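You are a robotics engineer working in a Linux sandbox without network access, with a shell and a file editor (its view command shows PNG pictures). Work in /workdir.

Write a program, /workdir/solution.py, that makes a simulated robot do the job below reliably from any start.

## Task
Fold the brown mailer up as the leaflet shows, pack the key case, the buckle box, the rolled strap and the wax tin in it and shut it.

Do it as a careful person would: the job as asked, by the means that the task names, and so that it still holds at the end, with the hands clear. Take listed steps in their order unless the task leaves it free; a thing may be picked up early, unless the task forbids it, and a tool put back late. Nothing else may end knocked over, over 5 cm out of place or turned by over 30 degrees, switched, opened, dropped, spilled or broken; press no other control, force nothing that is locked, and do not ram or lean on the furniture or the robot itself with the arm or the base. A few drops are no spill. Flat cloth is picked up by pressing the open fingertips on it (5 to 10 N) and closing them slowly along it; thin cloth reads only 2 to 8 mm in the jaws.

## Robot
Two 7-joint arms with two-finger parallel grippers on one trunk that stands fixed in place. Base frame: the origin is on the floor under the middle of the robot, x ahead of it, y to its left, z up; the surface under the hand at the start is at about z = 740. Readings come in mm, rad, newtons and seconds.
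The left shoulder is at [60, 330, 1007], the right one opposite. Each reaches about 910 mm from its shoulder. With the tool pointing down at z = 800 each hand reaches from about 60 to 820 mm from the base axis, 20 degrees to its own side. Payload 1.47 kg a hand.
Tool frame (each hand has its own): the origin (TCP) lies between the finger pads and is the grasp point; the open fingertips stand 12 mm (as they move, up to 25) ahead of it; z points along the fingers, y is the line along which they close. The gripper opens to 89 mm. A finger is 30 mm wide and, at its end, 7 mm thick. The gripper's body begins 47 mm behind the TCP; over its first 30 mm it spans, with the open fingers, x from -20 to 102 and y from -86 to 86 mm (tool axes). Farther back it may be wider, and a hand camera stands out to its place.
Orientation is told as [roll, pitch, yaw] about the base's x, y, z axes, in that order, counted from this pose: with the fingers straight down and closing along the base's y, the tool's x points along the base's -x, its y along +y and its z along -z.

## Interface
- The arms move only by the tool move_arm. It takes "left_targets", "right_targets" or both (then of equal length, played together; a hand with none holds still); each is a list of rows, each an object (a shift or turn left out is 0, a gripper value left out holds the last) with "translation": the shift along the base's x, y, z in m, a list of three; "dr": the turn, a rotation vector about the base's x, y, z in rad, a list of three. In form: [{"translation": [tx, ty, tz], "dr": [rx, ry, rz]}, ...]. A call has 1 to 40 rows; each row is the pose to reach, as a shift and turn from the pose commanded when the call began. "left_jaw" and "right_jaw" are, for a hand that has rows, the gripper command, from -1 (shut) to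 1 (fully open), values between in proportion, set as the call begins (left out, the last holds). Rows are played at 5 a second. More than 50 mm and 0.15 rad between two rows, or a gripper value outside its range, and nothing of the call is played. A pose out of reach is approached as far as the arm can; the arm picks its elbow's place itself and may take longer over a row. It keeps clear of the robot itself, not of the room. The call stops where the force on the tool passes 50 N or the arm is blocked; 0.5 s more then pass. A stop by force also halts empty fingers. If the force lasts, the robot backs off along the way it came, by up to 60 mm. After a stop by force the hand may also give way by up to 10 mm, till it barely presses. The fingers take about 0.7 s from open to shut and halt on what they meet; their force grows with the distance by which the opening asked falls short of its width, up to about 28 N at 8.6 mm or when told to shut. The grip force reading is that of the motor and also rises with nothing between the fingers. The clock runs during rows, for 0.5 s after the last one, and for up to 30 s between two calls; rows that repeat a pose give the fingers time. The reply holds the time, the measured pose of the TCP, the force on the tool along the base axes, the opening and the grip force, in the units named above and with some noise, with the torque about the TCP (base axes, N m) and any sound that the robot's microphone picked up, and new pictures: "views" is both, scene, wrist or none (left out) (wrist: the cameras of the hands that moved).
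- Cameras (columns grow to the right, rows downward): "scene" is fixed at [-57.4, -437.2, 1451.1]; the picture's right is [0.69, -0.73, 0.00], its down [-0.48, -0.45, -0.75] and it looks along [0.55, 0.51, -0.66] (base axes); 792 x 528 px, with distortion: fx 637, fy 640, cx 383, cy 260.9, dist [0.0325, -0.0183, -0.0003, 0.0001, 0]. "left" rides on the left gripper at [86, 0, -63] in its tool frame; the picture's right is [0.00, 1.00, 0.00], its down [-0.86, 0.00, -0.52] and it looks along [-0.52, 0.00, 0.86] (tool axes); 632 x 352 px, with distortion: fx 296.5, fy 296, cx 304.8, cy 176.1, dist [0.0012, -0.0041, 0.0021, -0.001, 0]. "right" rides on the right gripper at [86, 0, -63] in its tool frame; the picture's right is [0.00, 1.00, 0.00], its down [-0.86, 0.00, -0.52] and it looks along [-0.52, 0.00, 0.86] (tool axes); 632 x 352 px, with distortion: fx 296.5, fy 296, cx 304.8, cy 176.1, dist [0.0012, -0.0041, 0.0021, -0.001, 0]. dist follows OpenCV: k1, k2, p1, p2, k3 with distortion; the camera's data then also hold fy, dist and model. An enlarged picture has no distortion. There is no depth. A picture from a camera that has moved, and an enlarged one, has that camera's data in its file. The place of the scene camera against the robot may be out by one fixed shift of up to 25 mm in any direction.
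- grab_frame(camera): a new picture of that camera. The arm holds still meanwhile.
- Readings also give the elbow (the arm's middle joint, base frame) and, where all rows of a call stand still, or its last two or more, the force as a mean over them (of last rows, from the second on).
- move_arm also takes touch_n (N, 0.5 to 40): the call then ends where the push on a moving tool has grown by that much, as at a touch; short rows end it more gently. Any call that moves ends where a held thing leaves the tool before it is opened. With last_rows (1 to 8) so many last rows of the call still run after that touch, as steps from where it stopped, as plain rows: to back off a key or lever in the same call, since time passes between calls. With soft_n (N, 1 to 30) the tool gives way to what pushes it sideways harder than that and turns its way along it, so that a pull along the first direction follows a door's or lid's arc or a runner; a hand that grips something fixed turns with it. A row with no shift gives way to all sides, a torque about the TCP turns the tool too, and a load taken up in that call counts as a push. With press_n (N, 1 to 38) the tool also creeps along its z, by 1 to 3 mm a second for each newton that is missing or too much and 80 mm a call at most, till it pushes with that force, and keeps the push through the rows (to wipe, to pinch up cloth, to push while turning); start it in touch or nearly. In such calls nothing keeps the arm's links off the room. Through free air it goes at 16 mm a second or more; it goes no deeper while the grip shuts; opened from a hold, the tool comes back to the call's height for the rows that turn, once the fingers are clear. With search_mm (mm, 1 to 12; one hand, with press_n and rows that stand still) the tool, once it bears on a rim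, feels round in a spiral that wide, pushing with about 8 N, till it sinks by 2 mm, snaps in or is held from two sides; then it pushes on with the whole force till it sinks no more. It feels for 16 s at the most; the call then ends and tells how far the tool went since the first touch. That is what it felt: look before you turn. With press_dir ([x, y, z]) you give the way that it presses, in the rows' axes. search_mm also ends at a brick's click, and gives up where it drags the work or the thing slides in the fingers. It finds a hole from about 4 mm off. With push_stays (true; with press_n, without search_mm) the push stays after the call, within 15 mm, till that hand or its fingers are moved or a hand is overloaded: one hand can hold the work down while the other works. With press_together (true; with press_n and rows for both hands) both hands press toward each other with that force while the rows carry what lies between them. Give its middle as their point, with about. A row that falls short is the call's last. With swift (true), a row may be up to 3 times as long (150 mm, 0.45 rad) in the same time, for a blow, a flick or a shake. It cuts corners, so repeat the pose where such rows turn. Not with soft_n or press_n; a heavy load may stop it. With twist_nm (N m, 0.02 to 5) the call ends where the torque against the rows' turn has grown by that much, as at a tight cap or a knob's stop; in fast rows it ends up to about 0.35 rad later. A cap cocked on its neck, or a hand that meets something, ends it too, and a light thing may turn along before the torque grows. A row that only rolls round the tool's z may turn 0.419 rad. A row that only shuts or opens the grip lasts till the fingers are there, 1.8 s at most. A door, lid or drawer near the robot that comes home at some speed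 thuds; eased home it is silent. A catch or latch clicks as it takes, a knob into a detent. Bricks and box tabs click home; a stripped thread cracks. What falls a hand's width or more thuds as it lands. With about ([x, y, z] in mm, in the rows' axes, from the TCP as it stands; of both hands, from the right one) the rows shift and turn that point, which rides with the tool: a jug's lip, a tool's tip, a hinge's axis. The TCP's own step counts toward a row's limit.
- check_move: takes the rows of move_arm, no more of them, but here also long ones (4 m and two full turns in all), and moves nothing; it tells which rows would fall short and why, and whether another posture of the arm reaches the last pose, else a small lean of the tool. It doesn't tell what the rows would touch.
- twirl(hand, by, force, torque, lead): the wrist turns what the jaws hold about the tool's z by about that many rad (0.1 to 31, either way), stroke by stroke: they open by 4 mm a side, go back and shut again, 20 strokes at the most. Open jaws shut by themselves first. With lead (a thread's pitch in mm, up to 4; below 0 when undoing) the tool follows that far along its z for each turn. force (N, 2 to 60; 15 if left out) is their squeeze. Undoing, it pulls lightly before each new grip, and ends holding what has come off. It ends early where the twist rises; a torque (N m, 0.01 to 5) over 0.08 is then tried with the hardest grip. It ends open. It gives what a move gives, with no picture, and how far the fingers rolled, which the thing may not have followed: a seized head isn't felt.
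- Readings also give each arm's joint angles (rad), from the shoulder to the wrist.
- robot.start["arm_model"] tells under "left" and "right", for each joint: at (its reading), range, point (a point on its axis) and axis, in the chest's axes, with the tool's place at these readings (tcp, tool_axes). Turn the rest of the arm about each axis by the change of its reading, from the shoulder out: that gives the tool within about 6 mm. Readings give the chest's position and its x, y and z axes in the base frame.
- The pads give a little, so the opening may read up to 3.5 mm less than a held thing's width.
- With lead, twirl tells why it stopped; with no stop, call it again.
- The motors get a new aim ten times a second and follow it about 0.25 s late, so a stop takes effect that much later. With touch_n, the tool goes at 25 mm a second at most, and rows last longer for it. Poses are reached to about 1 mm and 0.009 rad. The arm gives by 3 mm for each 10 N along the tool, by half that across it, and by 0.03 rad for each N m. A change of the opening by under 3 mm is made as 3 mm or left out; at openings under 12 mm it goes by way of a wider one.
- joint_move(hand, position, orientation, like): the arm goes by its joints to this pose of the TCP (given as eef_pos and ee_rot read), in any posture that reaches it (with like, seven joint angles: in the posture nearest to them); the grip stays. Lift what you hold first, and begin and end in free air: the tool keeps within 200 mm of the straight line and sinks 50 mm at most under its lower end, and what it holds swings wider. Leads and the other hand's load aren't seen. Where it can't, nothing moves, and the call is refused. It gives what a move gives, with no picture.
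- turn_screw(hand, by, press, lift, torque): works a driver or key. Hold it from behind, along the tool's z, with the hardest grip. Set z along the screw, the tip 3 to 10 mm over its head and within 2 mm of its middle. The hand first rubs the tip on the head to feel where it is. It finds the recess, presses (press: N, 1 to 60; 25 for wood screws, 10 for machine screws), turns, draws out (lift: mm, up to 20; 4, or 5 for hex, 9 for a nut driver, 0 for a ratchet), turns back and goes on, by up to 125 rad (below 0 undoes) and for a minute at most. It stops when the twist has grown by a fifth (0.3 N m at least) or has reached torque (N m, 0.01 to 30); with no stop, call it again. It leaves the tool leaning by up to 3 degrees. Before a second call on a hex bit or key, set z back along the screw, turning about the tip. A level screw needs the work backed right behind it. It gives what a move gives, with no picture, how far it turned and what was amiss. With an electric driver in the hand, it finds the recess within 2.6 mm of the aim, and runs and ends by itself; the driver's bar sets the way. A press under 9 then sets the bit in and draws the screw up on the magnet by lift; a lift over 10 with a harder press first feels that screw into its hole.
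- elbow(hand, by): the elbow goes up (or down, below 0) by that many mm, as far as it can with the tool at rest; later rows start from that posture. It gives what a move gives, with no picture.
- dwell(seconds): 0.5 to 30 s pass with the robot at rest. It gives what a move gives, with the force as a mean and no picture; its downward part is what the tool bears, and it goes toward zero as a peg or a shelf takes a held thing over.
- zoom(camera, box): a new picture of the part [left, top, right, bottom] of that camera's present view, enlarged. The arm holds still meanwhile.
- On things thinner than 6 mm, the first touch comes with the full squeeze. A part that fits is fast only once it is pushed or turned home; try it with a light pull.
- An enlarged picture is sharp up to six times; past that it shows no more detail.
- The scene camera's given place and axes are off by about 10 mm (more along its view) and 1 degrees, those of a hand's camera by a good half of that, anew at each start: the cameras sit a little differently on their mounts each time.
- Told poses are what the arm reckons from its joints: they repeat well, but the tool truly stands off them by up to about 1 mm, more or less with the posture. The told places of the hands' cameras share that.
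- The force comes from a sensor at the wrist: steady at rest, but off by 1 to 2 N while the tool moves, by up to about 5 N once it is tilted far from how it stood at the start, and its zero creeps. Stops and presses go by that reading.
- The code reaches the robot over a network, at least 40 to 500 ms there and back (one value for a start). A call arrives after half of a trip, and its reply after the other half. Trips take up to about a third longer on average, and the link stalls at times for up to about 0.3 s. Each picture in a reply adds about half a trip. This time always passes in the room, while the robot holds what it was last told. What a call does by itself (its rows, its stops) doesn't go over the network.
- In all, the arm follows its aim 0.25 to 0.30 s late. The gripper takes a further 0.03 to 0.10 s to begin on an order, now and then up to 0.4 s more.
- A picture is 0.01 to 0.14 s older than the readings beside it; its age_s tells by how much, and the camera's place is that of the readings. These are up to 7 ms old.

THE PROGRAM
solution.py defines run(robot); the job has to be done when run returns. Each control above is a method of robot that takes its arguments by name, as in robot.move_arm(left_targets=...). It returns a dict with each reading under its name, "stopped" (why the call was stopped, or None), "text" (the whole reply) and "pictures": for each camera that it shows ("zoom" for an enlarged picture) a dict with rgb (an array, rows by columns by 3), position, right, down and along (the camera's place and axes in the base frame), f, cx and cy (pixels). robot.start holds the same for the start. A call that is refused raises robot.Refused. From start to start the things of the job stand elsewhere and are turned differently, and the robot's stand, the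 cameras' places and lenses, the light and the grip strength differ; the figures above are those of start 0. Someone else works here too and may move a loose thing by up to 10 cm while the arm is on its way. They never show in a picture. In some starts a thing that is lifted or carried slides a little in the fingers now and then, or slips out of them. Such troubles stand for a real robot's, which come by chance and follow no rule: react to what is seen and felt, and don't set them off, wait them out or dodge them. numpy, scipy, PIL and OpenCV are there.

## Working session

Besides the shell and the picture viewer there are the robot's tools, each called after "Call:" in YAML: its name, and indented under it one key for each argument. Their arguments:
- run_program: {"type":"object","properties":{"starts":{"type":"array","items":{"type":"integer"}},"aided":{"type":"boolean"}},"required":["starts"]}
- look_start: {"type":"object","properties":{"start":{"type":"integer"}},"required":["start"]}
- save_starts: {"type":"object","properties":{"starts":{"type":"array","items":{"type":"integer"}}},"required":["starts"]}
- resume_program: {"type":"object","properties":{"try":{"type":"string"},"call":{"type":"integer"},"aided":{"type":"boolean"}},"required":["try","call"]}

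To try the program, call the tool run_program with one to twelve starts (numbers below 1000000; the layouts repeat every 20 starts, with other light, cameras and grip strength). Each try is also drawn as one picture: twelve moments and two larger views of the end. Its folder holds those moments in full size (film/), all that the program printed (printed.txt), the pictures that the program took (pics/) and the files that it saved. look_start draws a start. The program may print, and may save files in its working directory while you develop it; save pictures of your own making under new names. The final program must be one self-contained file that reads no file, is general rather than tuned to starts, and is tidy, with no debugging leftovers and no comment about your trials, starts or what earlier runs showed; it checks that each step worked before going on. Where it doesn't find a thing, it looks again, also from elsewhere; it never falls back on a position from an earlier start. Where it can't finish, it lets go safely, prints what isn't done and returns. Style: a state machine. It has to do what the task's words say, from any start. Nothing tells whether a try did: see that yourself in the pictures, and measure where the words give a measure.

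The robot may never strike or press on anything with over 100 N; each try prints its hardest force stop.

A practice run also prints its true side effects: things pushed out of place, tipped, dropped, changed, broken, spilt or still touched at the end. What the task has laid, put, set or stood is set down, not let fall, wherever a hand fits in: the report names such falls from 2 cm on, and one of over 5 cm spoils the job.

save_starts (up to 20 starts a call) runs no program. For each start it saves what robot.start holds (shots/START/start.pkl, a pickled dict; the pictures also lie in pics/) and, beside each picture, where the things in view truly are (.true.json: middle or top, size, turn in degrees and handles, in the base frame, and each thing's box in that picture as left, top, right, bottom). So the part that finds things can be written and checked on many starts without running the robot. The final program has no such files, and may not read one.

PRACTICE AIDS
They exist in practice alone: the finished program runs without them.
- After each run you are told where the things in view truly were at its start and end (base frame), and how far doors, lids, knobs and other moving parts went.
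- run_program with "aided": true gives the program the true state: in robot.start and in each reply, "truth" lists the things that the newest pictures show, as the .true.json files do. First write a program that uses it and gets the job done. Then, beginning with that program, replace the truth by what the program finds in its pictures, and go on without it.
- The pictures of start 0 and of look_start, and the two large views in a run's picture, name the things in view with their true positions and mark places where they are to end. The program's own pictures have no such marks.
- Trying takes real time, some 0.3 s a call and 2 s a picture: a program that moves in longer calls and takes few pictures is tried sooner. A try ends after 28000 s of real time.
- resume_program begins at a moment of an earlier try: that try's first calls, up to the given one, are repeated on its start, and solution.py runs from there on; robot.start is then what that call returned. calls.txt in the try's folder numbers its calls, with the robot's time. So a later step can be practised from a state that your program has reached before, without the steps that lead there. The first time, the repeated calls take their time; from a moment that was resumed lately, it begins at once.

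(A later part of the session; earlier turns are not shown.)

```bash
cd /workdir && sed -n 560,1090p solution.py
```

```text
            if self.angles[name + " inner"] > 85:
                play = {crease: off for crease, off in play.items() if not crease.startswith(name) or "wing" in crease}
                play.update(front=1, back=1)
        return play

    @cached_property
    def panels(self):
        return {name: self.frame @ folded(name, self.angles) for name in PANELS}

    def cover(self, view):
        faces = [face for name, pose in self.panels.items() for face in pose(FACES[name])]
        return view.cover(np.split(view.project(np.vstack(faces)), np.cumsum([len(face) for face in faces])[:-1]))

    def overlap(self, views):
        """The card that this shape covers in the pictures less the bare table that it covers, in pixels."""
        return sum(float(view.kind[self.cover(view) > 0].sum()) for view in views)

    def misfit(self, views):
        """The share of bare table among the pixels that this shape covers, give or take a few mm."""
        nudged = [self.moved(self.place + (x, y, 0)) for x in (-3, 3) for y in (-3, 3)]
        kinds = np.concatenate([view.kind[np.all([shape.cover(view) for shape in nudged], axis=0)] for view in views])
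        return (np.sum(kinds < 0) + 100) / (np.sum(kinds != 0) + 100)

    def edges(self, view, reach):
        """Points of the outline against the table: (panel, point in the blank, outward in the picture, pixel seen)."""
        cover, steps, found = self.cover(view).astype(np.float32), np.arange(-reach - 3, reach + 3.1, 0.5), []
        for name, pose in self.panels.items():
            points, normals = RIMS[name]
            eye = pose.inverse()(view.camera.p) - points
            # Where the dark cut edge shows, the outline seems to lie halfway down it.
            points = points + Z * CARD * np.where((eye * normals).sum(1) > 0, 0.5, eye[:, 2] > 0)[:, None]
            pixels = view.project(pose(points))
            along = view.project(pose(points + np.cross(normals, Z))) - pixels
            out = along[:, ::-1] * vec(1, -1) / (np.linalg.norm(along, axis=1, keepdims=True) + 1e-9)
            covered = sample(cover, pixels[:, None] + out[:, None] * vec(-4, -2, 2, 4)[:, None])
            way = covered @ vec(0.5, 0.5, -0.5, -0.5)
            line = pixels[:, None] + (out * np.sign(way)[:, None])[:, None] * steps[:, None]
            warmth, kind = sample(view.warmth, line), sample(view.kind, line)
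            fall = (warmth[:, 3:-9] - warmth[:, 9:-3]) * (kind[:, 1:-11] > 0.5) * (kind[:, 12:] < -0.5)
            for row in np.flatnonzero((np.abs(way) > 0.9) & (fall.max(1) > 8)):
                near = slice(fall[row].argmax() + 2, fall[row].argmax() + 11)
                slope = np.maximum(-np.diff(warmth[row, near]), 0) ** 2
                offset = (steps[near][1:] - 0.5) @ slope / slope.sum()
                normal = out[row] * np.sign(way[row])
                found.append((name, points[row], normal, pixels[row] + normal * offset))
        return found


def fit(mailer, views, mounts=None, reaches=(14, 6, 3, 2)):
    """Fits the mailer's place, its loose creases and, if given, the cameras' `mounts` to the outlines seen.

    Each view may be off a little more, as the arm is. Returns the mailer and how unsure its place is, in mm.
    """
    loose = mailer.loose()
    cameras, first = list(mounts or ()), 3 + len(loose)
    start = np.concatenate([mailer.place, [mailer.angles[name] for name in loose],
                            np.zeros(6 * len(views) + 6 * len(cameras))])
    doubt = vec(10, 10, 3, *loose.values(), *([0.6] * 3 + [0.1] * 3) * len(views),
                *([5] * 3 + [0.5] * 3) * len(cameras))

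    @lru_cache(maxsize=4)
    def shape(*values):
        return mailer.moved(values[:3]).changed(dict(zip(loose, values[3:])))

    def apply(values):
        errors = values[first:].reshape(-1, 6)
        if cameras:
            mounts.update(zip(cameras, errors[len(views):]))
        for view, error in zip(views, errors):
            view.correct(error + (mounts[view.name] if cameras else view.mount))
        return shape(*values[:first])

    def misses(values):
        poses = np.array([np.column_stack([pose.R, pose.p]) for pose in apply(values).panels.values()])
        return np.concatenate([((view.project(np.einsum("nij,nj->ni", poses[panel], points)) - seen) * out).sum(1)
                               for view, panel, points, out, seen in matches])

    values, spread = start.copy(), doubt
    for reach in reaches:
        matches = []
        for view in views:
            if found := apply(values).edges(view, reach):
                names, points, out, seen = zip(*found)
                matches.append((view, [list(PANELS).index(name) for name in names],
                                np.column_stack([points, np.ones(len(points))]), np.array(out), np.array(seen)))
        if not matches:
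            break
        miss = misses(values)
        J = np.column_stack([(misses(values + 0.01 * step) - miss) / 0.01 for step in np.diag(doubt)])
        change = np.zeros(len(values))
        for _ in range(8):
            weight = 1 / (1 + ((miss + J @ change) / (reach / 3)) ** 2)
            covariance = np.linalg.inv(J.T @ (J * weight[:, None]) + np.eye(len(values)))
            change = -covariance @ (J.T @ (miss * weight) + (values - start) / doubt)
        values, spread = values + change * doubt, np.sqrt(np.diag(covariance)) * doubt
    return apply(values), max(spread[:3] * vec(1, 1, 2.5))


def search(mailer, views, step):
    """Slides and turns the mailer's shape to where it covers most card."""
    return mailer.moved(climb(lambda place: mailer.moved(place).overlap(views), mailer.place,
                              (step, step, step / 4), int(np.log2(step / 2)))[0])


def find_blank(views):
    """The flat blank's rough place, from no more than the pictures."""
    card = np.clip(TableMap.kinds(views).sum(0), -0.3, 1) * TableMap.table(views)
    middle = TableMap.peak(cv2.GaussianBlur(card, (0, 0), 110 / TableMap.CELL))
    flat = dict.fromkeys(PANELS, 0.0)
    guesses = [Mailer((*middle - 57 * vec(cos(yaw), sin(yaw)), yaw), flat) for yaw in range(-180, 180, 15)]
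    guesses.sort(key=lambda guess: -guess.overlap(views))
    return max((search(guess, views, 32) for guess in guesses[:3]), key=lambda guess: guess.overlap(views))


class Room:
    """How far each spot on the table is from anything that stands on it, and from its front edge."""

    def __init__(self, views, blank):
        bare = TableMap.kinds(views).min(0) < -0.9
        free = bare.astype(np.uint8)
        for name, pose in blank.panels.items():
            outline = np.round(TableMap.cells(pose(FACES[name][0]))).astype(np.int32)
            cv2.polylines(cv2.fillPoly(free, [outline], 1), [outline], True, 1, 3)
        labels = cv2.connectedComponents(cv2.morphologyEx(free, cv2.MORPH_CLOSE, np.ones((3, 3))))[1]
        self.free = free = labels == labels[tuple(TableMap.cells(blank.frame.p).astype(int)[::-1])]
        inland = np.cumsum(TableMap.hull(bare & free), axis=0)
        self.clear, self.inland = self.depth(free | (inland < 8)), self.depth(inland > 0)

    @staticmethod
    def depth(region):
        """How deep each cell lies in the region; below zero outside it."""
        inside, outside = (cv2.distanceTransform(part.astype(np.uint8), cv2.DIST_L2, 5) for part in (region, ~region))
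        return (inside - outside) * TableMap.CELL

    def around(self, point):
        """How far the table is free round a point."""
        return sample(self.clear, TableMap.cells(point)[None, None])[0, 0]

    def behind(self, view):
        """The pixels that have free table for their backdrop."""
        pixels = np.moveaxis(np.indices(view.kind.shape)[::-1], 0, -1)
        rays = np.dstack([(pixels - view.middle) / view.focus, np.ones(view.kind.shape)]) @ view.camera.R.T
        spots = view.camera.p + rays * (TABLE - view.camera.p[2]) / np.minimum(rays[..., 2:], -0.05)
        return sample(self.free.astype(np.float32), TableMap.cells(spots)) > 0.5

    def choose(self, start, station):
        """The place near the station's own that has the room it needs, also on the way there from `start`."""
        def lack(depth, place, points):
            cells = TableMap.cells(level_pose(*place[:2], TABLE, place[2])(points))
            return max(0, 15 - sample(depth, cells[None]).min()) ** 2

        def score(place):
            off = (place - station.place) / np.where(place < station.place, station.below, station.above)
            way = sum(lack(self.clear, start + (place - start) * part, station.sweeps) for part in (0.3, 0.5, 0.7))
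            return -(off @ off + lack(self.inland, place, station.on_table) + lack(self.clear, place, station.needs)
                     + way / 4)

        return max((climb(score, first, (16, 16, 4), 3) for first in (station.place, start)), key=lambda f: f[1])[0]


def good_pixels(good, view):
    """1 where the picture shows the thing's colour or its print, -1 elsewhere, 0 where it is too dark to tell."""
    mask = cv2.morphologyEx((view.lit & good.colour(view)).astype(np.uint8), cv2.MORPH_OPEN, np.ones((3, 3)))
    for outline in cv2.findContours(mask, cv2.RETR_EXTERNAL, cv2.CHAIN_APPROX_SIMPLE)[0]:
        cv2.fillConvexPoly(mask, cv2.convexHull(outline), 1)
    return np.where(mask, 1, -1.0 * view.lit).astype(np.float32)


def fit_good(good, views, guess, steps):
    """The pose near `guess` (by x, y, z and yaw) that fits the thing's outlines, and the least share that agrees."""
    pixels, points = [good_pixels(good, view) for view in views], rims(good)

    def covered(values):
        pose = guess @ level_pose(*values)
        for view, image in zip(views, pixels):
            outline = view.outline(pose(points))
            yield image[view.cover([outline]) > 0].sum(), cv2.contourArea(outline) + 1

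    steps = vec(*steps) * vec(1, 1, 1, good.length != good.width)
    values = climb(lambda values: sum(hits for hits, _ in covered(values)), np.zeros(4), steps, 4)[0]
    return guess @ level_pose(*values), min(hits / area for hits, area in covered(values))


def round_about(good, pose, view, image):
    """The mean of an image of the view just round a thing."""
    inner, outer = (view.cover([view.outline(pose(rims(good) * vec(size, size, 1)))]) for size in (1.2, 1.7))
    return image[outer > inner].sum() / (np.sum(outer > inner) + 1)


def place_good(good, views, guess):
    """The same for a thing that lies on the board or on the bare table."""
    pose = fit_good(good, views, guess, (8, 8, 0, 8))[0]
    level = TABLE if round_about(good, pose, views[0], views[0].kind) < -0.4 else BOARD
    return fit_good(good, views, pose + Z * (level - pose.p[2]), (4, 4, 0, 4))


def find_good(good, view, near):
    """The pose of a thing on the table or the board, from one picture of the region `near` it, or None."""
    points, pixels = TableMap.points(BOARD + 15), good_pixels(good, view)
    seen = np.maximum(sample(pixels, view.project(points)), 0) * TableMap.table([view])
    blob = np.subtract(*(cv2.GaussianBlur(seen, (0, 0), size / TableMap.CELL) for size in (12, 30)))
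    blob *= np.exp(-(np.linalg.norm(points[..., :2] - near[:2], axis=2) / 300) ** 2)
    for _ in range(3):
        spot = TableMap.peak(blob)
        fits = [place_good(good, [view], level_pose(*spot, BOARD, yaw))
                for yaw in ((0, 60, 120) if good.length != good.width else (0,))]
        pose, share = max(fits, key=lambda f: f[1])
        if share > 0.6 and round_about(good, pose, view, pixels) < -0.6 and np.linalg.norm(pose.p[:2] - spot) < 30:
            return pose
        blob[np.linalg.norm(points[..., :2] - spot, axis=2) < 45] = 0
    return None

# ---------------------------------------------------------------- where the hands go
# Tool poses in the mailer's frame. `angle` is that of the crease being folded.

PRY_OPENING = 60


def lowest(pose):
    """The height of the lowest corner of the closed fingertips."""
    return pose([(a * x, b * y, tip_reach(0) - z) for a in (1, -1) for b in (1, -1)
                 for x, y, z in ((15.5, 7, 0), (8.5, 13, 8))])[:, 2].min()


def standing(x, y, towards, tilt, camera):
    """Closed fingers that stand on the flat card."""
    pose = fingers(vec(x, y, 0), lean(towards, tilt), camera)
    return pose + Z * (CARD - lowest(pose))


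def touching(panel, point, back, camera):
    """Closed fingers whose tips touch the outside of a panel at a point of the blank."""
    pose = fingers(panel(point), back, camera)
    across = pose.R[:, :2]
    return pose - across @ (vec(15.5, 8) * np.tanh(3 * panel.R[:, 2] @ across))


def above(pose, height=130):
    return pose + Z * max(0, height - pose.p[2])


def aside(side, pose):
    """Where a hand that is turned like `pose` is well clear of the mailer."""
    return Pose((-30, side * 270, above(pose).p[2] + 40), pose.R)


def post(side):
    """From where a hand's camera sees the whole mailer."""
    return viewing(vec(20, 0, 20), lean(vec(-0.15, side, 0), 40), side * Y, 440)


def in_notch(side, gap, height):
    """Closed fingers in one of two opposite notches of the flat blank."""
    return fingers(vec(side * (80.5 + gap), side * (166.5 + gap), height), Z, X)


def on_floor(side):
    return standing(-3, side * 50, side * Y, 20, side * Y)


def at_wing_edge(angle, radius=171, under=0, tilt=6):
    """One finger at the far edge of the left wing, which lifts the lid and the back wall, or `under` mm past it."""
    slant = turn(Z, np.degrees(np.arctan(0.355 * max(cos(angle), 0))))
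    point = vec(64 + radius * cos(angle) + 1.5 * sin(angle), 116, 1.5 + radius * sin(angle) - 1.5 * cos(angle))
    back = turn(X, -np.interp(angle, [20, 70], [0, 15])) @ lean(slant @ X, tilt)
    return fingers(point - back * under, back, slant @ Y, PRY_OPENING, slant @ X)


def behind_lid(angle, radius=170):
    """The same finger wedged under the wing's edge."""
    return at_wing_edge(angle, radius, np.interp(angle, [1, 8.5, 20, 100], [0, 22, 22, 16]),
                        np.interp(angle, [10, 40, 90, 150], [22, 15, 6, 14]))


def at_front_edge(angle, radius=62, under=0, tilt=7):
    """One finger at the free edge of the front wall, or `under` mm past it."""
    wall = vec(-cos(angle), 0, sin(angle))
    point = vec(-64, 62, 1.5) + wall * radius - 1.5 * vec(sin(angle), 0, cos(angle))
    back = turn(X, np.interp(angle, [30, 90], [0, 10])) @ lean(-X, tilt)
    return fingers(point - (back if angle < 90 + tilt else wall) * under, back, -Y, PRY_OPENING, -X)


def on_front_wall(angle):
    return touching(folded("front", {"front": angle}), vec(-117, 62, 0), turn(X, 10) @ lean(-X, 20), -Y)


def on_ear(side, wall, wall_angle, angle, radius=42, gap=0):
    ear, back = f"{HAND[side]} {wall} ear", wall == "back"
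    panel = folded(ear, {wall: wall_angle, ear: angle})
    out = turn(Z, side * back * np.interp(angle, [40, 130], [0, 32])) @ (side * Y)
    point = vec(76 if back else -82, side * (100 + radius), -gap)
    pose = touching(panel, point, lean(out, 33), out)
    pose.p[2] = fingers(panel(point), lean(out, 33), out).p[2]
    return pose + Z * max(0, 7 - lowest(pose))


def over_ear(side, wall, angle, gap=0):
    """Closed fingers on the upper edge of an ear that is folded in; pressing it down draws its wall upright."""
    ear, way = f"{HAND[side]} {wall} ear", 1 if wall == "back" else -1
    point = folded(ear, {wall: angle, ear: 84})(vec(way * (117.5 + gap), side * 142.5, 1.5))
    return fingers(point, lean(-X, 18), side * Y) + Z * (2.5 if wall == "back" else 4)


def astride_front(side):
    """Fingers that pinch the front wall, right down to the floor."""
    return fingers(vec(-64.3, side * 57, 4.5), turn(Y, -5) @ lean(-side * Y, 6), -side * Y)


def at_side_edge(side, angle):
    """Closed fingers at the front edge of a side flap."""
    return fingers(vec(-75.5, side * (103 + 102 * cos(angle)), 102 * sin(angle)), Z, X)


def across_side(side, out, height, tilt=0, opening=0, finger=None, pitch=17):
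    """Fingers that close across a side wall."""
    return fingers(vec(-30, side * out, height), turn(X, -side * tilt) @ lean(-X, pitch), X, opening, finger)


def under_side(side, angle, radius=113):
    return across_side(side, 107 + radius * cos(angle) + 9 * sin(angle), 1.5 + radius * sin(angle) - 9 * cos(angle),
                       35, 0, -side * Y, np.interp(angle, [20, 70], [0, 17]))


def rolling(side, angle, opening, tilt, outer=86):
    """Open fingers, the inner one on the inner wall, which has been rolled over by `angle`."""
    name, half = HAND[side], (angle + 90 - outer) / 2
    panel = folded(name + " inner", {name + " outer": outer, name + " top": half, name + " inner": half})
    R, normal = across_side(side, 0, 0, tilt).R, panel.R[:, 2]
    inward = R[:, 1] * np.sign(R[:, 1] @ (-side * Y))
    point = panel(vec(0, side * 219, -15.5 * abs(R[:, 0] @ normal) - max(0, 7 * inward @ normal)))
    return across_side(side, side * point[1], point[2], tilt, opening, -side * Y)


def astride_side(side, height, opening, tilt):
    """Open fingers, the outer one against an upright side wall and the inner one's tip at `height`."""
    return across_side(side, 106 + 0.08 * tilt, height - opening * sin(tilt), tilt, opening, side * Y)


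def on_side_wall(side):
    return fingers(vec(-35, side * 99.5, 68.5), lean(-X, 10), side * Y)


def before_lid(angle):
    """Closed fingers at the inside of the upright lid."""
    return fingers(lid_panel("lid", angle)(vec(272, -50, CARD + 7)), lean(-X, 35), -Y)


def easy_yaw(point):
    """The yaw at which a thing that lies at this point is gripped with the wrist in the middle of its range."""
    return np.degrees(np.arctan2(*(point[:2] - SHOULDER)[::-1])) - 172


def on_good(good):
    """The grip on a thing, in its own frame; it leans away from the lid the more, the nearer the thing goes to it."""
    pitch = np.interp(good.spot[0], [-10, 27], [0, 17])
    return fingers(vec(0, 0, good.grip + 15.5 * sin(pitch)), lean(-X, pitch), -X, good.width)


def beside_good(good, y, height):
    """Fingers that push a thing along the box's floor, when its middle is at `y`."""
    pitch = np.interp(good.end[0], [-15, 15], [0, 12])
    y -= np.sign(good.end[1]) * (good.width / 2 + 15.5)
    return fingers(vec(good.end[0], y, height + 15 * sin(pitch)), lean(-X, pitch), Y, 16)


def lid_panel(name, lid, angle=0):
    return folded(name, {name: angle, "back": 89.6, "lid": lid})


def on_wing(side, angle, lid=0, tilt=2, out=0):
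    back = X * cos(tilt) + side * Y * sin(tilt)
    wing = lid_panel(HAND[side] + " wing", lid, angle)
    return wing @ fingers(vec(213, side * 125, 1.5) + back * out, back, -side * Y)


def on_lid(angle, radius, y, gap=0):
    back = lean(X, np.interp(angle, [45, 70], [15, 0]))
    return touching(lid_panel("lid", angle), vec(127 + radius, y, -gap), back, -Y)


def behind_box(gap=0):
    return fingers(vec(80.5 + gap, -25, 42), turn(X, -33) @ lean(X, 12), X, 56)


def on_tuck(lid, angle, out=0):
    """Fingers that pinch the tuck from its right end."""
    return lid_panel("tuck", lid, angle) @ fingers(vec(293, -62 - out, 1.5), -Y, -X)


def astride_tuck(lid, angle, radius, opening=54):
    """Open fingers astride the tuck's crease: one tip on the tuck at `radius`, the other on the lid."""
    extra = CARD / 2 * np.tan(np.radians(angle / 2))
    along = np.sqrt(opening ** 2 - ((radius + extra) * sin(angle)) ** 2) - (radius + extra) * cos(angle) - extra
    front = lid_panel("tuck", lid, angle)(vec(252 + radius, -25, 0))
    rear = lid_panel("lid", lid)(vec(252 - along, -25, 0))
    return fingers((front + rear) / 2, np.cross(rear - front, Y), -Y, opening)


# Where the mailer is worked on: the place wished for (x, y, yaw), how readily it yields below and above that, the
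# points that sweep the table on the way there, those that need free room there and those that must be over the table.
Station = namedtuple("Station", "place below above sweeps needs on_table")


def station(place, below, above, panels, hands, on_table):
    sweeps = np.vstack([RIMS[name][0] for name in PANELS if any(word in name for word in panels)])
    hands, on_table = (np.array([(x, y, 0) for x, y in points], float) for points in (hands, on_table))
    return Station(vec(*place), vec(*below), vec(*above), sweeps, np.vstack([sweeps, hands]), on_table)


FOR_WALLS = station((440, 205, 18), (6, 14, 2), (20, 12, 2), PANELS, [(265, 130), (250, 160)], [(-130, 45), (-130, 80)])
FOR_SIDES = station((470, 210, 18), (8, 10, 1.5), (6, 10, 1.2), ("floor", "outer", "inner"),
                    both_sides([(-50, 255), (-10, 255), (-100, 195), (-100, 215)]), both_sides([(-85, 205)]))
FOR_LID = station((500, 150, 22), (8, 6, 1), (6, 6, 1), ("floor",), both_sides([(210, 60)]), both_sides([(-64, 103)]))

# ---------------------------------------------------------------- the job


class Job:
    """A state machine: the first state whose aim is not met is the one that runs.

    Each state looks before it touches anything. If the mailer is not as the last state should have left it, or
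    something does not feel right, the hands withdraw, the mailer is measured anew and the states take it from there.
    """

    TRIES = 5

    def __init__(self, robot):
        self.robot, self.arms = robot, Arms(robot)
        self.mounts = {name: np.zeros(6) for name in HAND.values()}
        self.surveyed, self.gains = defaultdict(list), {}  # each camera's first pictures, and its white balance
        self.mailer = self.room = None
        self.places = {}  # the place chosen for each station
        self.unseen = {}  # the former angle of each crease that was folded since the last look
        self.clicks_due = {}  # for each side, the count of clicks by which both its tabs are home
        self.goods, self.packed, self.held = {}, set(), None
        self.look_at = vec(470, -210)  # where the search for the goods begins
        self.checked = set()

    def states(self):
        """name: (what it does, whether its aim is met)"""
        def over(least, *creases):
            return self.mailer is not None and all(self.mailer.angles[name] > least for name in creases)

        def at(station):
            place = self.places.get(id(station))
            return place is not None and (abs(self.mailer.place - place) < (25, 25, 5)).all()

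        formed, winged = self.locked(RIGHT), over(80, "left wing", "right wing") and over(30, "lid")
        states = {
            "survey the table": (self.survey, self.room is not None),
            "place the blank": (self.drag, at(FOR_WALLS) or over(6, "back")),
            "raise the back wall": (self.back_wall, over(60, "back")),
            "raise the front wall": (self.front_wall, over(75, "front")),
            "place it for the sides": (partial(self.shift, FOR_SIDES), at(FOR_SIDES) or formed)}
        for side, name in HAND.items():
            ears = name + " front ear", name + " back ear"
            states[f"fold the {name} ears in"] = partial(self.ears, side), over(60, *ears)
        for side, name in HAND.items():
            states[f"lift the {name} side"] = partial(self.lift_side, side), over(9, name + " outer")
        for side, name in HAND.items():
            states[f"roll the {name} side in"] = partial(self.roll_side, side), self.locked(side)
            if side == LEFT:
                states["tip the lid back"] = self.tip_lid, not over(2, "lid") or "goods" in self.checked
        states["place it for packing"] = partial(self.shift, FOR_LID), at(FOR_LID) or winged
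        for name in GOODS:
            states[f"pack the {name}"] = partial(self.pack, name), name in self.packed
        states.update({
            "check the goods": (self.check_goods, "goods" in self.checked),
            "fold the wings in": (self.wings, winged),
            "fold the tuck": (self.crease_tuck, over(35, "tuck")),
            "shut the lid": (self.shut, over(85, "lid") and "lid" in self.checked),
            "check the box": (self.check_box, "box" in self.checked)})
        return states

    def locked(self, side):
        return self.arms.clicks >= self.clicks_due.get(side, np.inf)

    def undone(self):
        return [name for name, (_, met) in self.states().items() if not met]

    def run(self):
        tries, lost = Counter(), False
        while (undone := self.undone()) and max(tries.values(), default=0) < self.TRIES:
            state = "recover" if lost else undone[0]
            try:
                (self.recover if lost else self.states()[state][0])()
                tries[state] += state in self.undone()
                lost = False
            except (Trouble, self.robot.Refused) as trouble:
                print(f"{state}: {trouble}")
                tries[state] += 1
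                lost = True
        if undone:
            self.withdraw()
            print("Not done: " + ", ".join(undone))

    # ------------------------------------------------------------ looking

    def view(self, name):
        picture = self.robot.grab_frame(camera=name)["pictures"][name]
        if self.room is None:
            self.surveyed[name].append(picture)
            self.gains[name] = white_balance(self.surveyed[name])
        view = View(name, picture, self.mounts.get(name, np.zeros(6)), self.gains[name])
        for side in (side for side in HAND if HAND[side] == name):
            own = self.arms.base_pose(side)(finger_corners(self.arms.opening(side)))
            view.kind[view.cover(map(view.outline, own)) > 0] = 0  # the fingers mirror the table's green
        if self.room is not None:
            view.kind[(view.kind > 0) & ~self.room.behind(view)] = 0  # other things are brown, too
        if "wax tin" in self.packed:
            tin = self.mailer.frame(rims(GOODS["wax tin"]) * 1.4 + vec(*GOODS["wax tin"].spot[:2], 0))
            view.kind[(view.kind < 0) & (view.cover([view.outline(tin)]) > 0)] = 0  # it is as green as the table
        return view

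    def views(self):
        return [self.view(name) for name in self.mounts]

    def adopt(self, mailer):
        self.mailer = mailer
        self.arms.reframe(mailer.frame)

    def expect(self, angles):
        """Notes how creases should now stand; the next look checks it."""
        self.unseen = {**{name: self.mailer.angles[name] for name in angles}, **self.unseen}
        self.mailer = self.mailer.changed(angles)

    def look(self, views):
        """Measures the mailer, and checks that it has the place and shape expected."""
        mailer, unsure = fit(self.mailer, views)
        if unsure > 2 or mailer.misfit(views) > 0.04 or np.linalg.norm(mailer.frame.p - self.mailer.frame.p) > 20:
            raise Trouble("the mailer is not as expected")
```

```bash
cd /workdir && sed -n 1090,1420p solution.py
```

```text
            raise Trouble("the mailer is not as expected")
        for name, former in self.unseen.items():
            if mailer.changed({name: former}).overlap(views) > mailer.overlap(views) + 300:
                raise Trouble(f"the {name} crease did not fold")
        self.unseen = {}
        self.adopt(mailer)

    def look_from(self, side, pose):
        self.arms.swing_to(side, pose, pose)
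        self.arms.dwell(0.5)
        return self.view(HAND[side])

    def step_aside(self):
        """Takes the hands up and out to their sides, unless they are high up there already."""
        aims = {side: aim for side, aim in self.arms.aim.items() if aim.p[2] < 260 or side * aim.p[1] < 130}
        if aims:
            self.arms.move({side: [above(aim), aside(side, aim)] for side, aim in aims.items()})

    def overview(self):
        """What the hands see from their posts."""
        self.step_aside()
        return [self.look_from(side, post(side)) for side in HAND]

    def survey(self):
        """Finds the blank, sets the hands' cameras true on its outline and maps the free table."""
        scene = [self.view("scene")]
        middle = find_blank(scene + self.views()).frame(vec(60, 0, 0))
        self.arms.reframe(level_pose(np.clip(middle[0], 440, 520), np.clip(middle[1], 150, 240), TABLE, 15))
        views = [self.look_from(side, post(side)) for side in HAND]
        for side in HAND:
            views.append(self.look_from(side, viewing(np.zeros(3), lean(side * Y, 12), X, 400)))
            views.append(self.look_from(side, viewing(np.zeros(3), lean(side * Y, 8), -side * Y, 440)))
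            self.arms.swing_to(side, post(side), post(side))
        mounts = dict(self.mounts)
        mailer, unsure = fit(find_blank(views[:2]), views, mounts, (14, 12, 5, 2))
        if unsure > 2 or mailer.misfit(views) > 0.04:
            raise Trouble("the blank was not found")
        self.mounts, self.room = mounts, Room(views, mailer)
        self.adopt(mailer)

    def measure(self):
        """Measures the mailer's place and shape anew, from both posts."""
        views = self.overview()
        mailer = max((search(self.mailer.moved(self.mailer.place + (x, y, 0)), views, 16)
                      for x, y in ((0, 0), (70, 0), (-70, 0), (0, 70), (0, -70))), key=lambda m: m.overlap(views))
        for _ in range(2):
            for name in PANELS:
                if name in self.unseen:
                    now = mailer.angles[name]
                    mailer = max((mailer.changed({name: angle}) for angle in (now, *np.arange(-20, 96, 4))),
                                 key=lambda m: m.overlap(views) + 60 * (m.angles[name] == now))
            mailer = search(mailer, views, 4)
        mailer, unsure = fit(mailer, views)
        if unsure > 2 or mailer.misfit(views) > 0.08:
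            raise Trouble("the mailer was not found")
        self.unseen = {}
        self.adopt(mailer)

    def withdraw(self):
        """Lets go and draws both hands back and up."""
        arms = self.arms
        arms.move({side: arms.pose(side) for side in HAND}, step=5, hold=1)
        if self.held:
            self.set_down(arms.aim[RIGHT].p[2] - 20)
        for side in HAND:
            if 1.5 < arms.opening(side) < 25:
                arms.open(side, arms.opening(side) + 12)
        back = {side: aim - aim.R[:, 2] * 45 for side, aim in arms.aim.items() if aim.p[2] < 260}
        if back:
            arms.move(back, step=15)
            arms.move({side: above(pose, 180) for side, pose in back.items()})

    def recover(self):
        if self.mailer is not None:
            self.withdraw()
            self.measure()

    def approach(self, goals, jaws):
        """Looks from afar, takes the hands round the outside to above their goals, looks again and lowers them."""
        arms, views = self.arms, self.overview()
        self.look(views)
        for side, goal in goals.items():
            arms.swing_to(side, aside(side, goal), goal)
        arms.move({side: above(goal) for side, goal in goals.items()}, jaws, hold=1)
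        self.look(views + self.views())
        arms.move(goals)

    # ------------------------------------------------------------ moving the mailer

    def way_to(self, station):
        """Chooses the mailer's place at a station, and gives the way there in its present frame."""
        place = self.places[id(station)] = self.room.choose(self.mailer.place, station)
        goal = self.mailer.frame.inverse() @ self.mailer.moved(place).frame
        return [Pose().towards(goal, part) for part in sweep(0, 1, 0.1)]

    def follow(self, hold):
        """Notes how far the mailer has come with the right hand, which has this hold on it."""
        frame = self.arms.frame @ self.arms.aim[RIGHT] @ hold.inverse()
        self.adopt(self.mailer.moved((*frame.p[:2], frame.yaw)))

    def drag(self):
        """Slides the flat blank along with a fingertip in each of two opposite notches."""
        arms = self.arms
        self.approach({side: in_notch(side, 8, 15) for side in HAND}, {LEFT: 0, RIGHT: 0})
        way = self.way_to(FOR_WALLS)
        arms.move({side: in_notch(side, 8, 5) for side in HAND}, hold=2)
        for side in HAND:
            arms.gauge(side, in_notch(side, 8, 0))
        pushing = {side: in_notch(side, 0.5, -0.4) for side in HAND}  # brushing the table, so as not to ride up
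        arms.move(pushing, step=4, hold=1)
        arms.move({side: [frame @ pose for frame in way] for side, pose in pushing.items()}, step=6, hold=1)
        self.follow(pushing[RIGHT])
        arms.move({side: [in_notch(side, 6, 2), in_notch(side, 6, 60)] for side in HAND}, step=20)

    def shift(self, station):
        """Slides the mailer along by its front wall."""
        arms, grip = self.arms, fingers(vec(-64.5, 30, 30), lean(-X, 1), -Y)
        self.approach({RIGHT: grip + Z * 55}, {RIGHT: 34})
        way = self.way_to(station)
        arms.move({RIGHT: grip}, step=15, hold=1)
        arms.grip([RIGHT], 1.5, 5)
        arms.move({RIGHT: [frame @ grip for frame in way]}, step=10, hold=1)
        self.follow(grip)
        arms.open(RIGHT, 24)
        arms.move({RIGHT: grip + Z * 70})

    # ------------------------------------------------------------ folding

    def pry(self, side, pose, inward, along, squeeze, resistance, last, ease):
        """Lifts a flat panel by the friction of a finger that is pressed against its edge.

        `pose`, `inward` and `along` give, for each angle, the finger's pose, the way it presses and the way it goes.
        """
        arms, off, extra, done = self.arms, pose(0) - inward(0) * 8, 0, 0

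        def wanted(angle):
            return squeeze * np.interp(angle, [18, 40], [1, ease])

        def pushing(angle, down=0):
            force = (wanted(angle) + extra) * inward(angle) + resistance * min(angle / 15, 1) * along(angle)
            return arms.bearing(side, pose(angle) + sunk, force - Z * down)

        def felt(angle):
            return (free - arms.force(side)) @ inward(angle)

        arms.move({side: [off + Z * 10, off + Z * 2]}, step=8, hold=3)
        free = arms.force(side)
        arms.move({side: off - Z * 2}, step=1, hold=3)
        sunk = Z * (arms.pose(side).p[2] - off.p[2])  # where the table really is
        arms.move({side: [off.towards(pose(0), 0.3) + sunk - Z, pushing(0, 2.5), pushing(0, 1)]}, step=4, hold=3)
        for _ in range(4):
            if abs(squeeze - felt(0)) < 0.1 * squeeze:
                break
            extra += np.clip(1.3 * (squeeze - felt(0)), -4, 5)
            arms.move({side: pushing(0, 1)}, step=4, hold=3)
        for stop in sorted({3, 7, 13, 22, 33, last}):
            arms.move({side: [pushing(angle) for angle in sweep(done, stop, 1 if stop < 10 else 2)]}, hold=3)
            if felt(stop) < 1.2:
                raise Trouble("the finger slipped off the edge")
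            extra, done = extra + np.clip(wanted(stop) - felt(stop), -2, 3), stop
        arms.dwell(3)

    def back_wall(self):
        """Pries the lid and the back wall up, then bends the wall past upright so that it stays."""
        arms, edge = self.arms, folded("lid", self.mailer.angles)(vec(235, 0, 0))
        angle = np.degrees(np.arctan2(edge[2], edge[0] - 64))
        floor, flap = standing(-35, 0, vec(-1, -0.3, 0), 25, vec(0.3, 1, 0)), standing(-15, -198, -Y, 15, X)
        start = at_wing_edge(0, 180) + Z * 10 if angle < 3 else behind_lid(angle, 190)
        self.approach({LEFT: start, RIGHT: floor + Z * 14}, {LEFT: PRY_OPENING, RIGHT: 0})
        arms.press(RIGHT, floor, vec(2, 0, -28))
        self.expect({"back": 74, "lid": 6})
        if angle < 3:
            self.pry(LEFT, at_wing_edge, lambda a: -vec(cos(a), 0.3, sin(a)), lambda a: vec(-sin(a), 0, cos(a)),
                     8, 1.5, 33, 0.8)
            angle = 8
            arms.move({LEFT: [at_wing_edge(a, np.interp(a, [8, 16, 30], [182, 172, 170])) for a in sweep(33, angle, 3)]
                       + [behind_lid(angle, 190)]}, hold=1)
        arms.move({LEFT: behind_lid(angle, 172)}, step=6, hold=1)
        arms.move({LEFT: [behind_lid(a) for a in sweep(angle, 106, 3)]}, hold=10)
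        arms.move({LEFT: [behind_lid(a) for a in sweep(106, 38, 6)]})
        arms.move({RIGHT: [floor, floor + Z * 20, floor + vec(-20, -198, 20), flap + Z * 20]}, step=30)
        arms.press(RIGHT, flap, -Z * 28)
        arms.move({LEFT: [behind_lid(a) for a in sweep(38, 138, 3.2)]}, hold=1)
        arms.dwell(5)
        arms.move({LEFT: [behind_lid(a) for a in sweep(138, 60, 6)]}, hold=1)
        arms.move({LEFT: [behind_lid(60), behind_lid(60) + vec(0, 130, 30)], RIGHT: [flap, flap + Z * 60]})

    def front_wall(self):
        """Pries the front wall up, pushes it upright and then presses it far over so that it stays."""
        arms, angle = self.arms, self.mailer.angles["front"]
        floor, flap = standing(8, 84, Y, 33, Y), standing(24, 150, Y, 25, Y)
        first = max(angle - 8, 16)

        def pushing(a, share=1):
            force = vec(np.interp(a, [0, 90, 125], [0, 4, 2]), 0, np.interp(a, [0, 90, 125], [4.5, 0, -4]))
            return arms.bearing(RIGHT, at_front_edge(a, 62, np.interp(a, [20, 100], [13, 10]), 20), share * force)

        def pressing(a, share=1):
            way = unit(vec(sin(a), 0, cos(a) - np.interp(a, [90, 140], [0, 0.6])))
            return arms.bearing(RIGHT, on_front_wall(a), share * np.interp(a, [45, 90, 135, 152], [0, 4, 7, 14]) * way)

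        start = at_front_edge(0, 70) + Z * 10 if angle < 16 else at_front_edge(first, 72, 0, 20)
        self.approach({LEFT: floor + Z * 14, RIGHT: start}, {LEFT: 0, RIGHT: PRY_OPENING})
        self.expect({"front": 89})
        if angle < 16:
            arms.press(LEFT, floor, vec(-6, 0, -30))
            self.pry(RIGHT, at_front_edge, lambda a: vec(cos(a), 0, -sin(a)), lambda a: vec(sin(a), 0, cos(a)),
                     13, 4, 48, 0.85)
            arms.move({RIGHT: [at_front_edge(a, np.interp(a, [20, 34, 48], [70, 61, 59])) for a in sweep(48, 20, 4)]})
        arms.move({RIGHT: at_front_edge(first, 68, 13, 20)}, hold=2)
        arms.move({LEFT: [floor, floor + Z * 14, flap + Z * 14]}, step=25)
        arms.press(LEFT, flap, vec(-2, 0, -30))
        arms.move({RIGHT: [pushing(a) for a in sweep(first, 105, 3)]}, hold=5)
        arms.move({RIGHT: [pushing(a, 0.3) for a in sweep(105, 50, 8)] + [pushing(50, 0) + vec(-25, 0, 45)]})
        arms.move({RIGHT: [pressing(38) + Z * 50, pressing(38) + Z * 45, pressing(38)]}, {RIGHT: 0}, step=15)
        arms.move({RIGHT: [pressing(a) for a in (*sweep(38, 128, 4), *sweep(128, 151, 1.5))]}, hold=1)
        arms.dwell(8)
        arms.move({RIGHT: [pressing(a, 0.3) for a in sweep(151, 70, 5)]}, hold=1)
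        arms.move({RIGHT: [on_front_wall(70), on_front_wall(70) + Z * 70],
                   LEFT: [flap, flap + Z * 15, flap + vec(-20, 90, 60)]})
        self.mailer = self.mailer.changed({"left front ear": -19, "right front ear": -19})

    def ears(self, side):
        """Bends each ear of one side far in, so that it springs back to about square."""
        arms, floor = self.arms, on_floor(-side)
        self.approach({side: on_ear(side, "front", 87, -38, 47, 4) + side * Y * 60, -side: floor + Z * 14},
                      {LEFT: 0, RIGHT: 0})
        arms.press(-side, floor, -Z * 25)
        for wall, wall_angle, start in (("front", 87, (-38, 47, 4)), ("back", 74, (-15, 52, 14))):
            tip = partial(on_ear, side, wall, wall_angle)
            self.expect({f"{HAND[side]} {wall} ear": 80})
            if wall == "back":
                arms.move({side: tip(*start) + side * Y * 75 + Z * 10}, hold=1)
            arms.move({side: tip(*start)}, step=20)
            way = [tip(a, np.interp(a, [0, 40], [47, 42])) for a in sweep(start[0], 143, 5)]
            arms.move({side: way}, step=9, hold=2)
            arms.dwell(4)
            arms.move({side: [tip(a) for a in sweep(143, 55, 10)] + [tip(55) + side * Y * 85]}, hold=1)
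        arms.move({-side: [floor, floor + Z * 15]})

    def lift_side(self, side):
        """Pries a side flap up until it keeps enough of a slope for a finger to get under it."""
        arms, edge, wall = self.arms, partial(at_side_edge, side), astride_front(side)
        over = wall + vec(-6, 0, 80)
        self.approach({side: edge(0) + vec(-8, 0, 12), -side: over}, {side: 0, -side: 34})
        arms.move({-side: [wall.towards(over, 0.25), wall + Z * 1.5]}, step=15, hold=1)
        arms.grip([-side], 1.5, 5)
        twisted = Pose(wall.p, turn(Z, 0.6 * side) @ wall.R)  # against the turn that the prying gives the mailer
        arms.move({-side: arms.bearing(-side, twisted, vec(-3, 0, -21))}, step=5, hold=1)
        self.expect({HAND[side] + " outer": 17})
        self.pry(side, edge, lambda a: X, lambda a: vec(0, -side * sin(a), cos(a)), 8.7, 1.7, 42, 0.9)
        arms.move({side: [arms.bearing(side, edge(a), X * np.interp(a, [18, 30], [0, 5])) for a in sweep(42, 18, 4)]
                   + [edge(18) - X * 10]})
        arms.move({side: edge(18) + vec(-10, side * 60, 0), -side: wall + Z}, step=25, hold=1)
        arms.open(-side, 24)
        arms.move({-side: over})

    def roll_side(self, side):
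        """Raises a side wall, rolls its inner wall over the ears and presses its two tabs into the floor."""
        arms, name, floor = self.arms, HAND[side], on_floor(-side)
        half_rolled, astride = self.mailer.angles[name + " outer"] > 35, rolling(side, 85, 60, 40)
        start, opening = (astride + side * Y * 110, 60) if half_rolled else (under_side(side, 10, 150), 0)
        self.approach({side: start, -side: floor + Z * 14}, {side: opening, -side: 0})
        arms.press(-side, floor, -Z * 25)
        self.expect({name + " outer": 90, name + " top": 88, name + " inner": 92})
        self.clicks_due.setdefault(side, arms.clicks + 2)
        if half_rolled:
            arms.move({side: [astride, rolling(side, 85, 60, 30)]}, step=6, hold=2)
        else:
            arms.move({side: [under_side(side, a, np.interp(a, [40, 75], [113, 118])) for a in (10, *sweep(10, 78, 4))]
                       + [rolling(side, 0, 0, 35)]}, step=15, hold=1)
            arms.move({side: rolling(side, 0, 60, 35)}, {side: 60}, hold=1)
            arms.move({side: [rolling(side, a, 60, np.interp(a, [0, 85], [35, 30])) for a in sweep(0, 85, 5)]}, hold=2)
        for opening in (51, 42, 34, 26):  # near the ridge, a push bends the outer crease rather than the inner one
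            arms.move({side: astride_side(side, 70 if half_rolled else 77, opening, 35)}, {side: opening}, 3, hold=1)
        if side == LEFT:
            self.square_walls(RIGHT)
        for height, opening, tilt in ((63, 23, 25), (50, 20, 12)):
            arms.move({side: astride_side(side, height, opening, tilt)}, {side: opening}, step=2, hold=4)
        arms.move({side: across_side(side, 93, 25)}, {side: 26}, step=2, hold=3)
        if side == LEFT:
            arms.move({RIGHT: [arms.pose(RIGHT) + Z * 30, floor + Z * 80, floor + Z * 14]}, step=15)
            arms.press(RIGHT, floor, -Z * 25)
        self.lock_side(side)
        arms.move({-side: [floor + Z * height for height in (0, 8, 90)]}, step=20)
        if not self.locked(side):
            raise Trouble(f"the {name} tabs did not click home")
        squared = {"front": 88.5, "back": 88.5, name + " front ear": 90, name + " back ear": 90}
        self.mailer = self.mailer.changed(squared)

    def lock_side(self, side):
        """Pinches a rolled side flat, stroking it to help the inner wall along, and presses it down."""
        arms, top = self.arms, across_side(side, 98, 72.5)
        for out, height in ((96, 26), (98, 29), *((99.5, 33), (99.5, 22)) * 4):
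            arms.move({side: across_side(side, out, height)}, {side: 0}, step=1, hold=6)
            if arms.opening(side) < 11:
                break
        arms.move({side: across_side(side, 99.5, 16)}, step=2, hold=6)  # draws the tabs into their slots
        if not 7 < arms.opening(side) < 11:
            raise Trouble(f"the {HAND[side]} wall is {arms.opening(side):.1f} mm thick")
        arms.move({side: across_side(side, 99.5, 26)}, {side: 30}, hold=2)
        arms.move({side: top + Z * 16}, step=15, hold=1)
        arms.move({side: top + Z * 14}, {side: 0}, hold=1)
        arms.press(side, top, -Z * 22)
        arms.dwell(2)
        arms.move({side: [top, top + Z * 5, top + Z * 60]}, step=20)

    def square_walls(self, side):
        """Draws the front and back walls upright by the ears of one side, so that the other side can roll over."""
        arms = self.arms
        arms.move({side: [on_floor(side) + Z * height for height in (0, 5, 85)]}, step=25)
        for wall, first, force in (("front", 84, 3), ("back", 70, 6)):
            tip = partial(over_ear, side, wall)
            arms.move({side: [tip(first, 25), tip(first, 3)]}, step=25, hold=1)
            arms.move({side: [arms.bearing(side, tip(a), -Z * np.interp(a - first, [0, 4], [0, force]))
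                              for a in sweep(first, 87.5, 1.5)]}, hold=3)
            if wall == "front":
                arms.move({side: [tip(88, 3), tip(88, 30)]}, step=15)

    def tip_lid(self):
        """Bends the lid backwards until it rests clear of the box's opening."""
        arms, wall, angle = self.arms, on_side_wall(LEFT), self.mailer.angles["lid"] + 10
        self.approach({LEFT: wall + Z * 14, RIGHT: before_lid(angle)}, {LEFT: 0, RIGHT: 0})
        arms.press(LEFT, wall, -Z * 20)
        self.expect({"lid": -6})
        arms.move({RIGHT: [before_lid(a) for a in sweep(angle, -27, 2.5)]}, hold=10)
        arms.move({RIGHT: [before_lid(a) for a in sweep(-27, 12, 4)]})
        arms.move({LEFT: [wall, wall + Z * 10, wall + Z * 60]}, step=20)

    # ------------------------------------------------------------ packing
```

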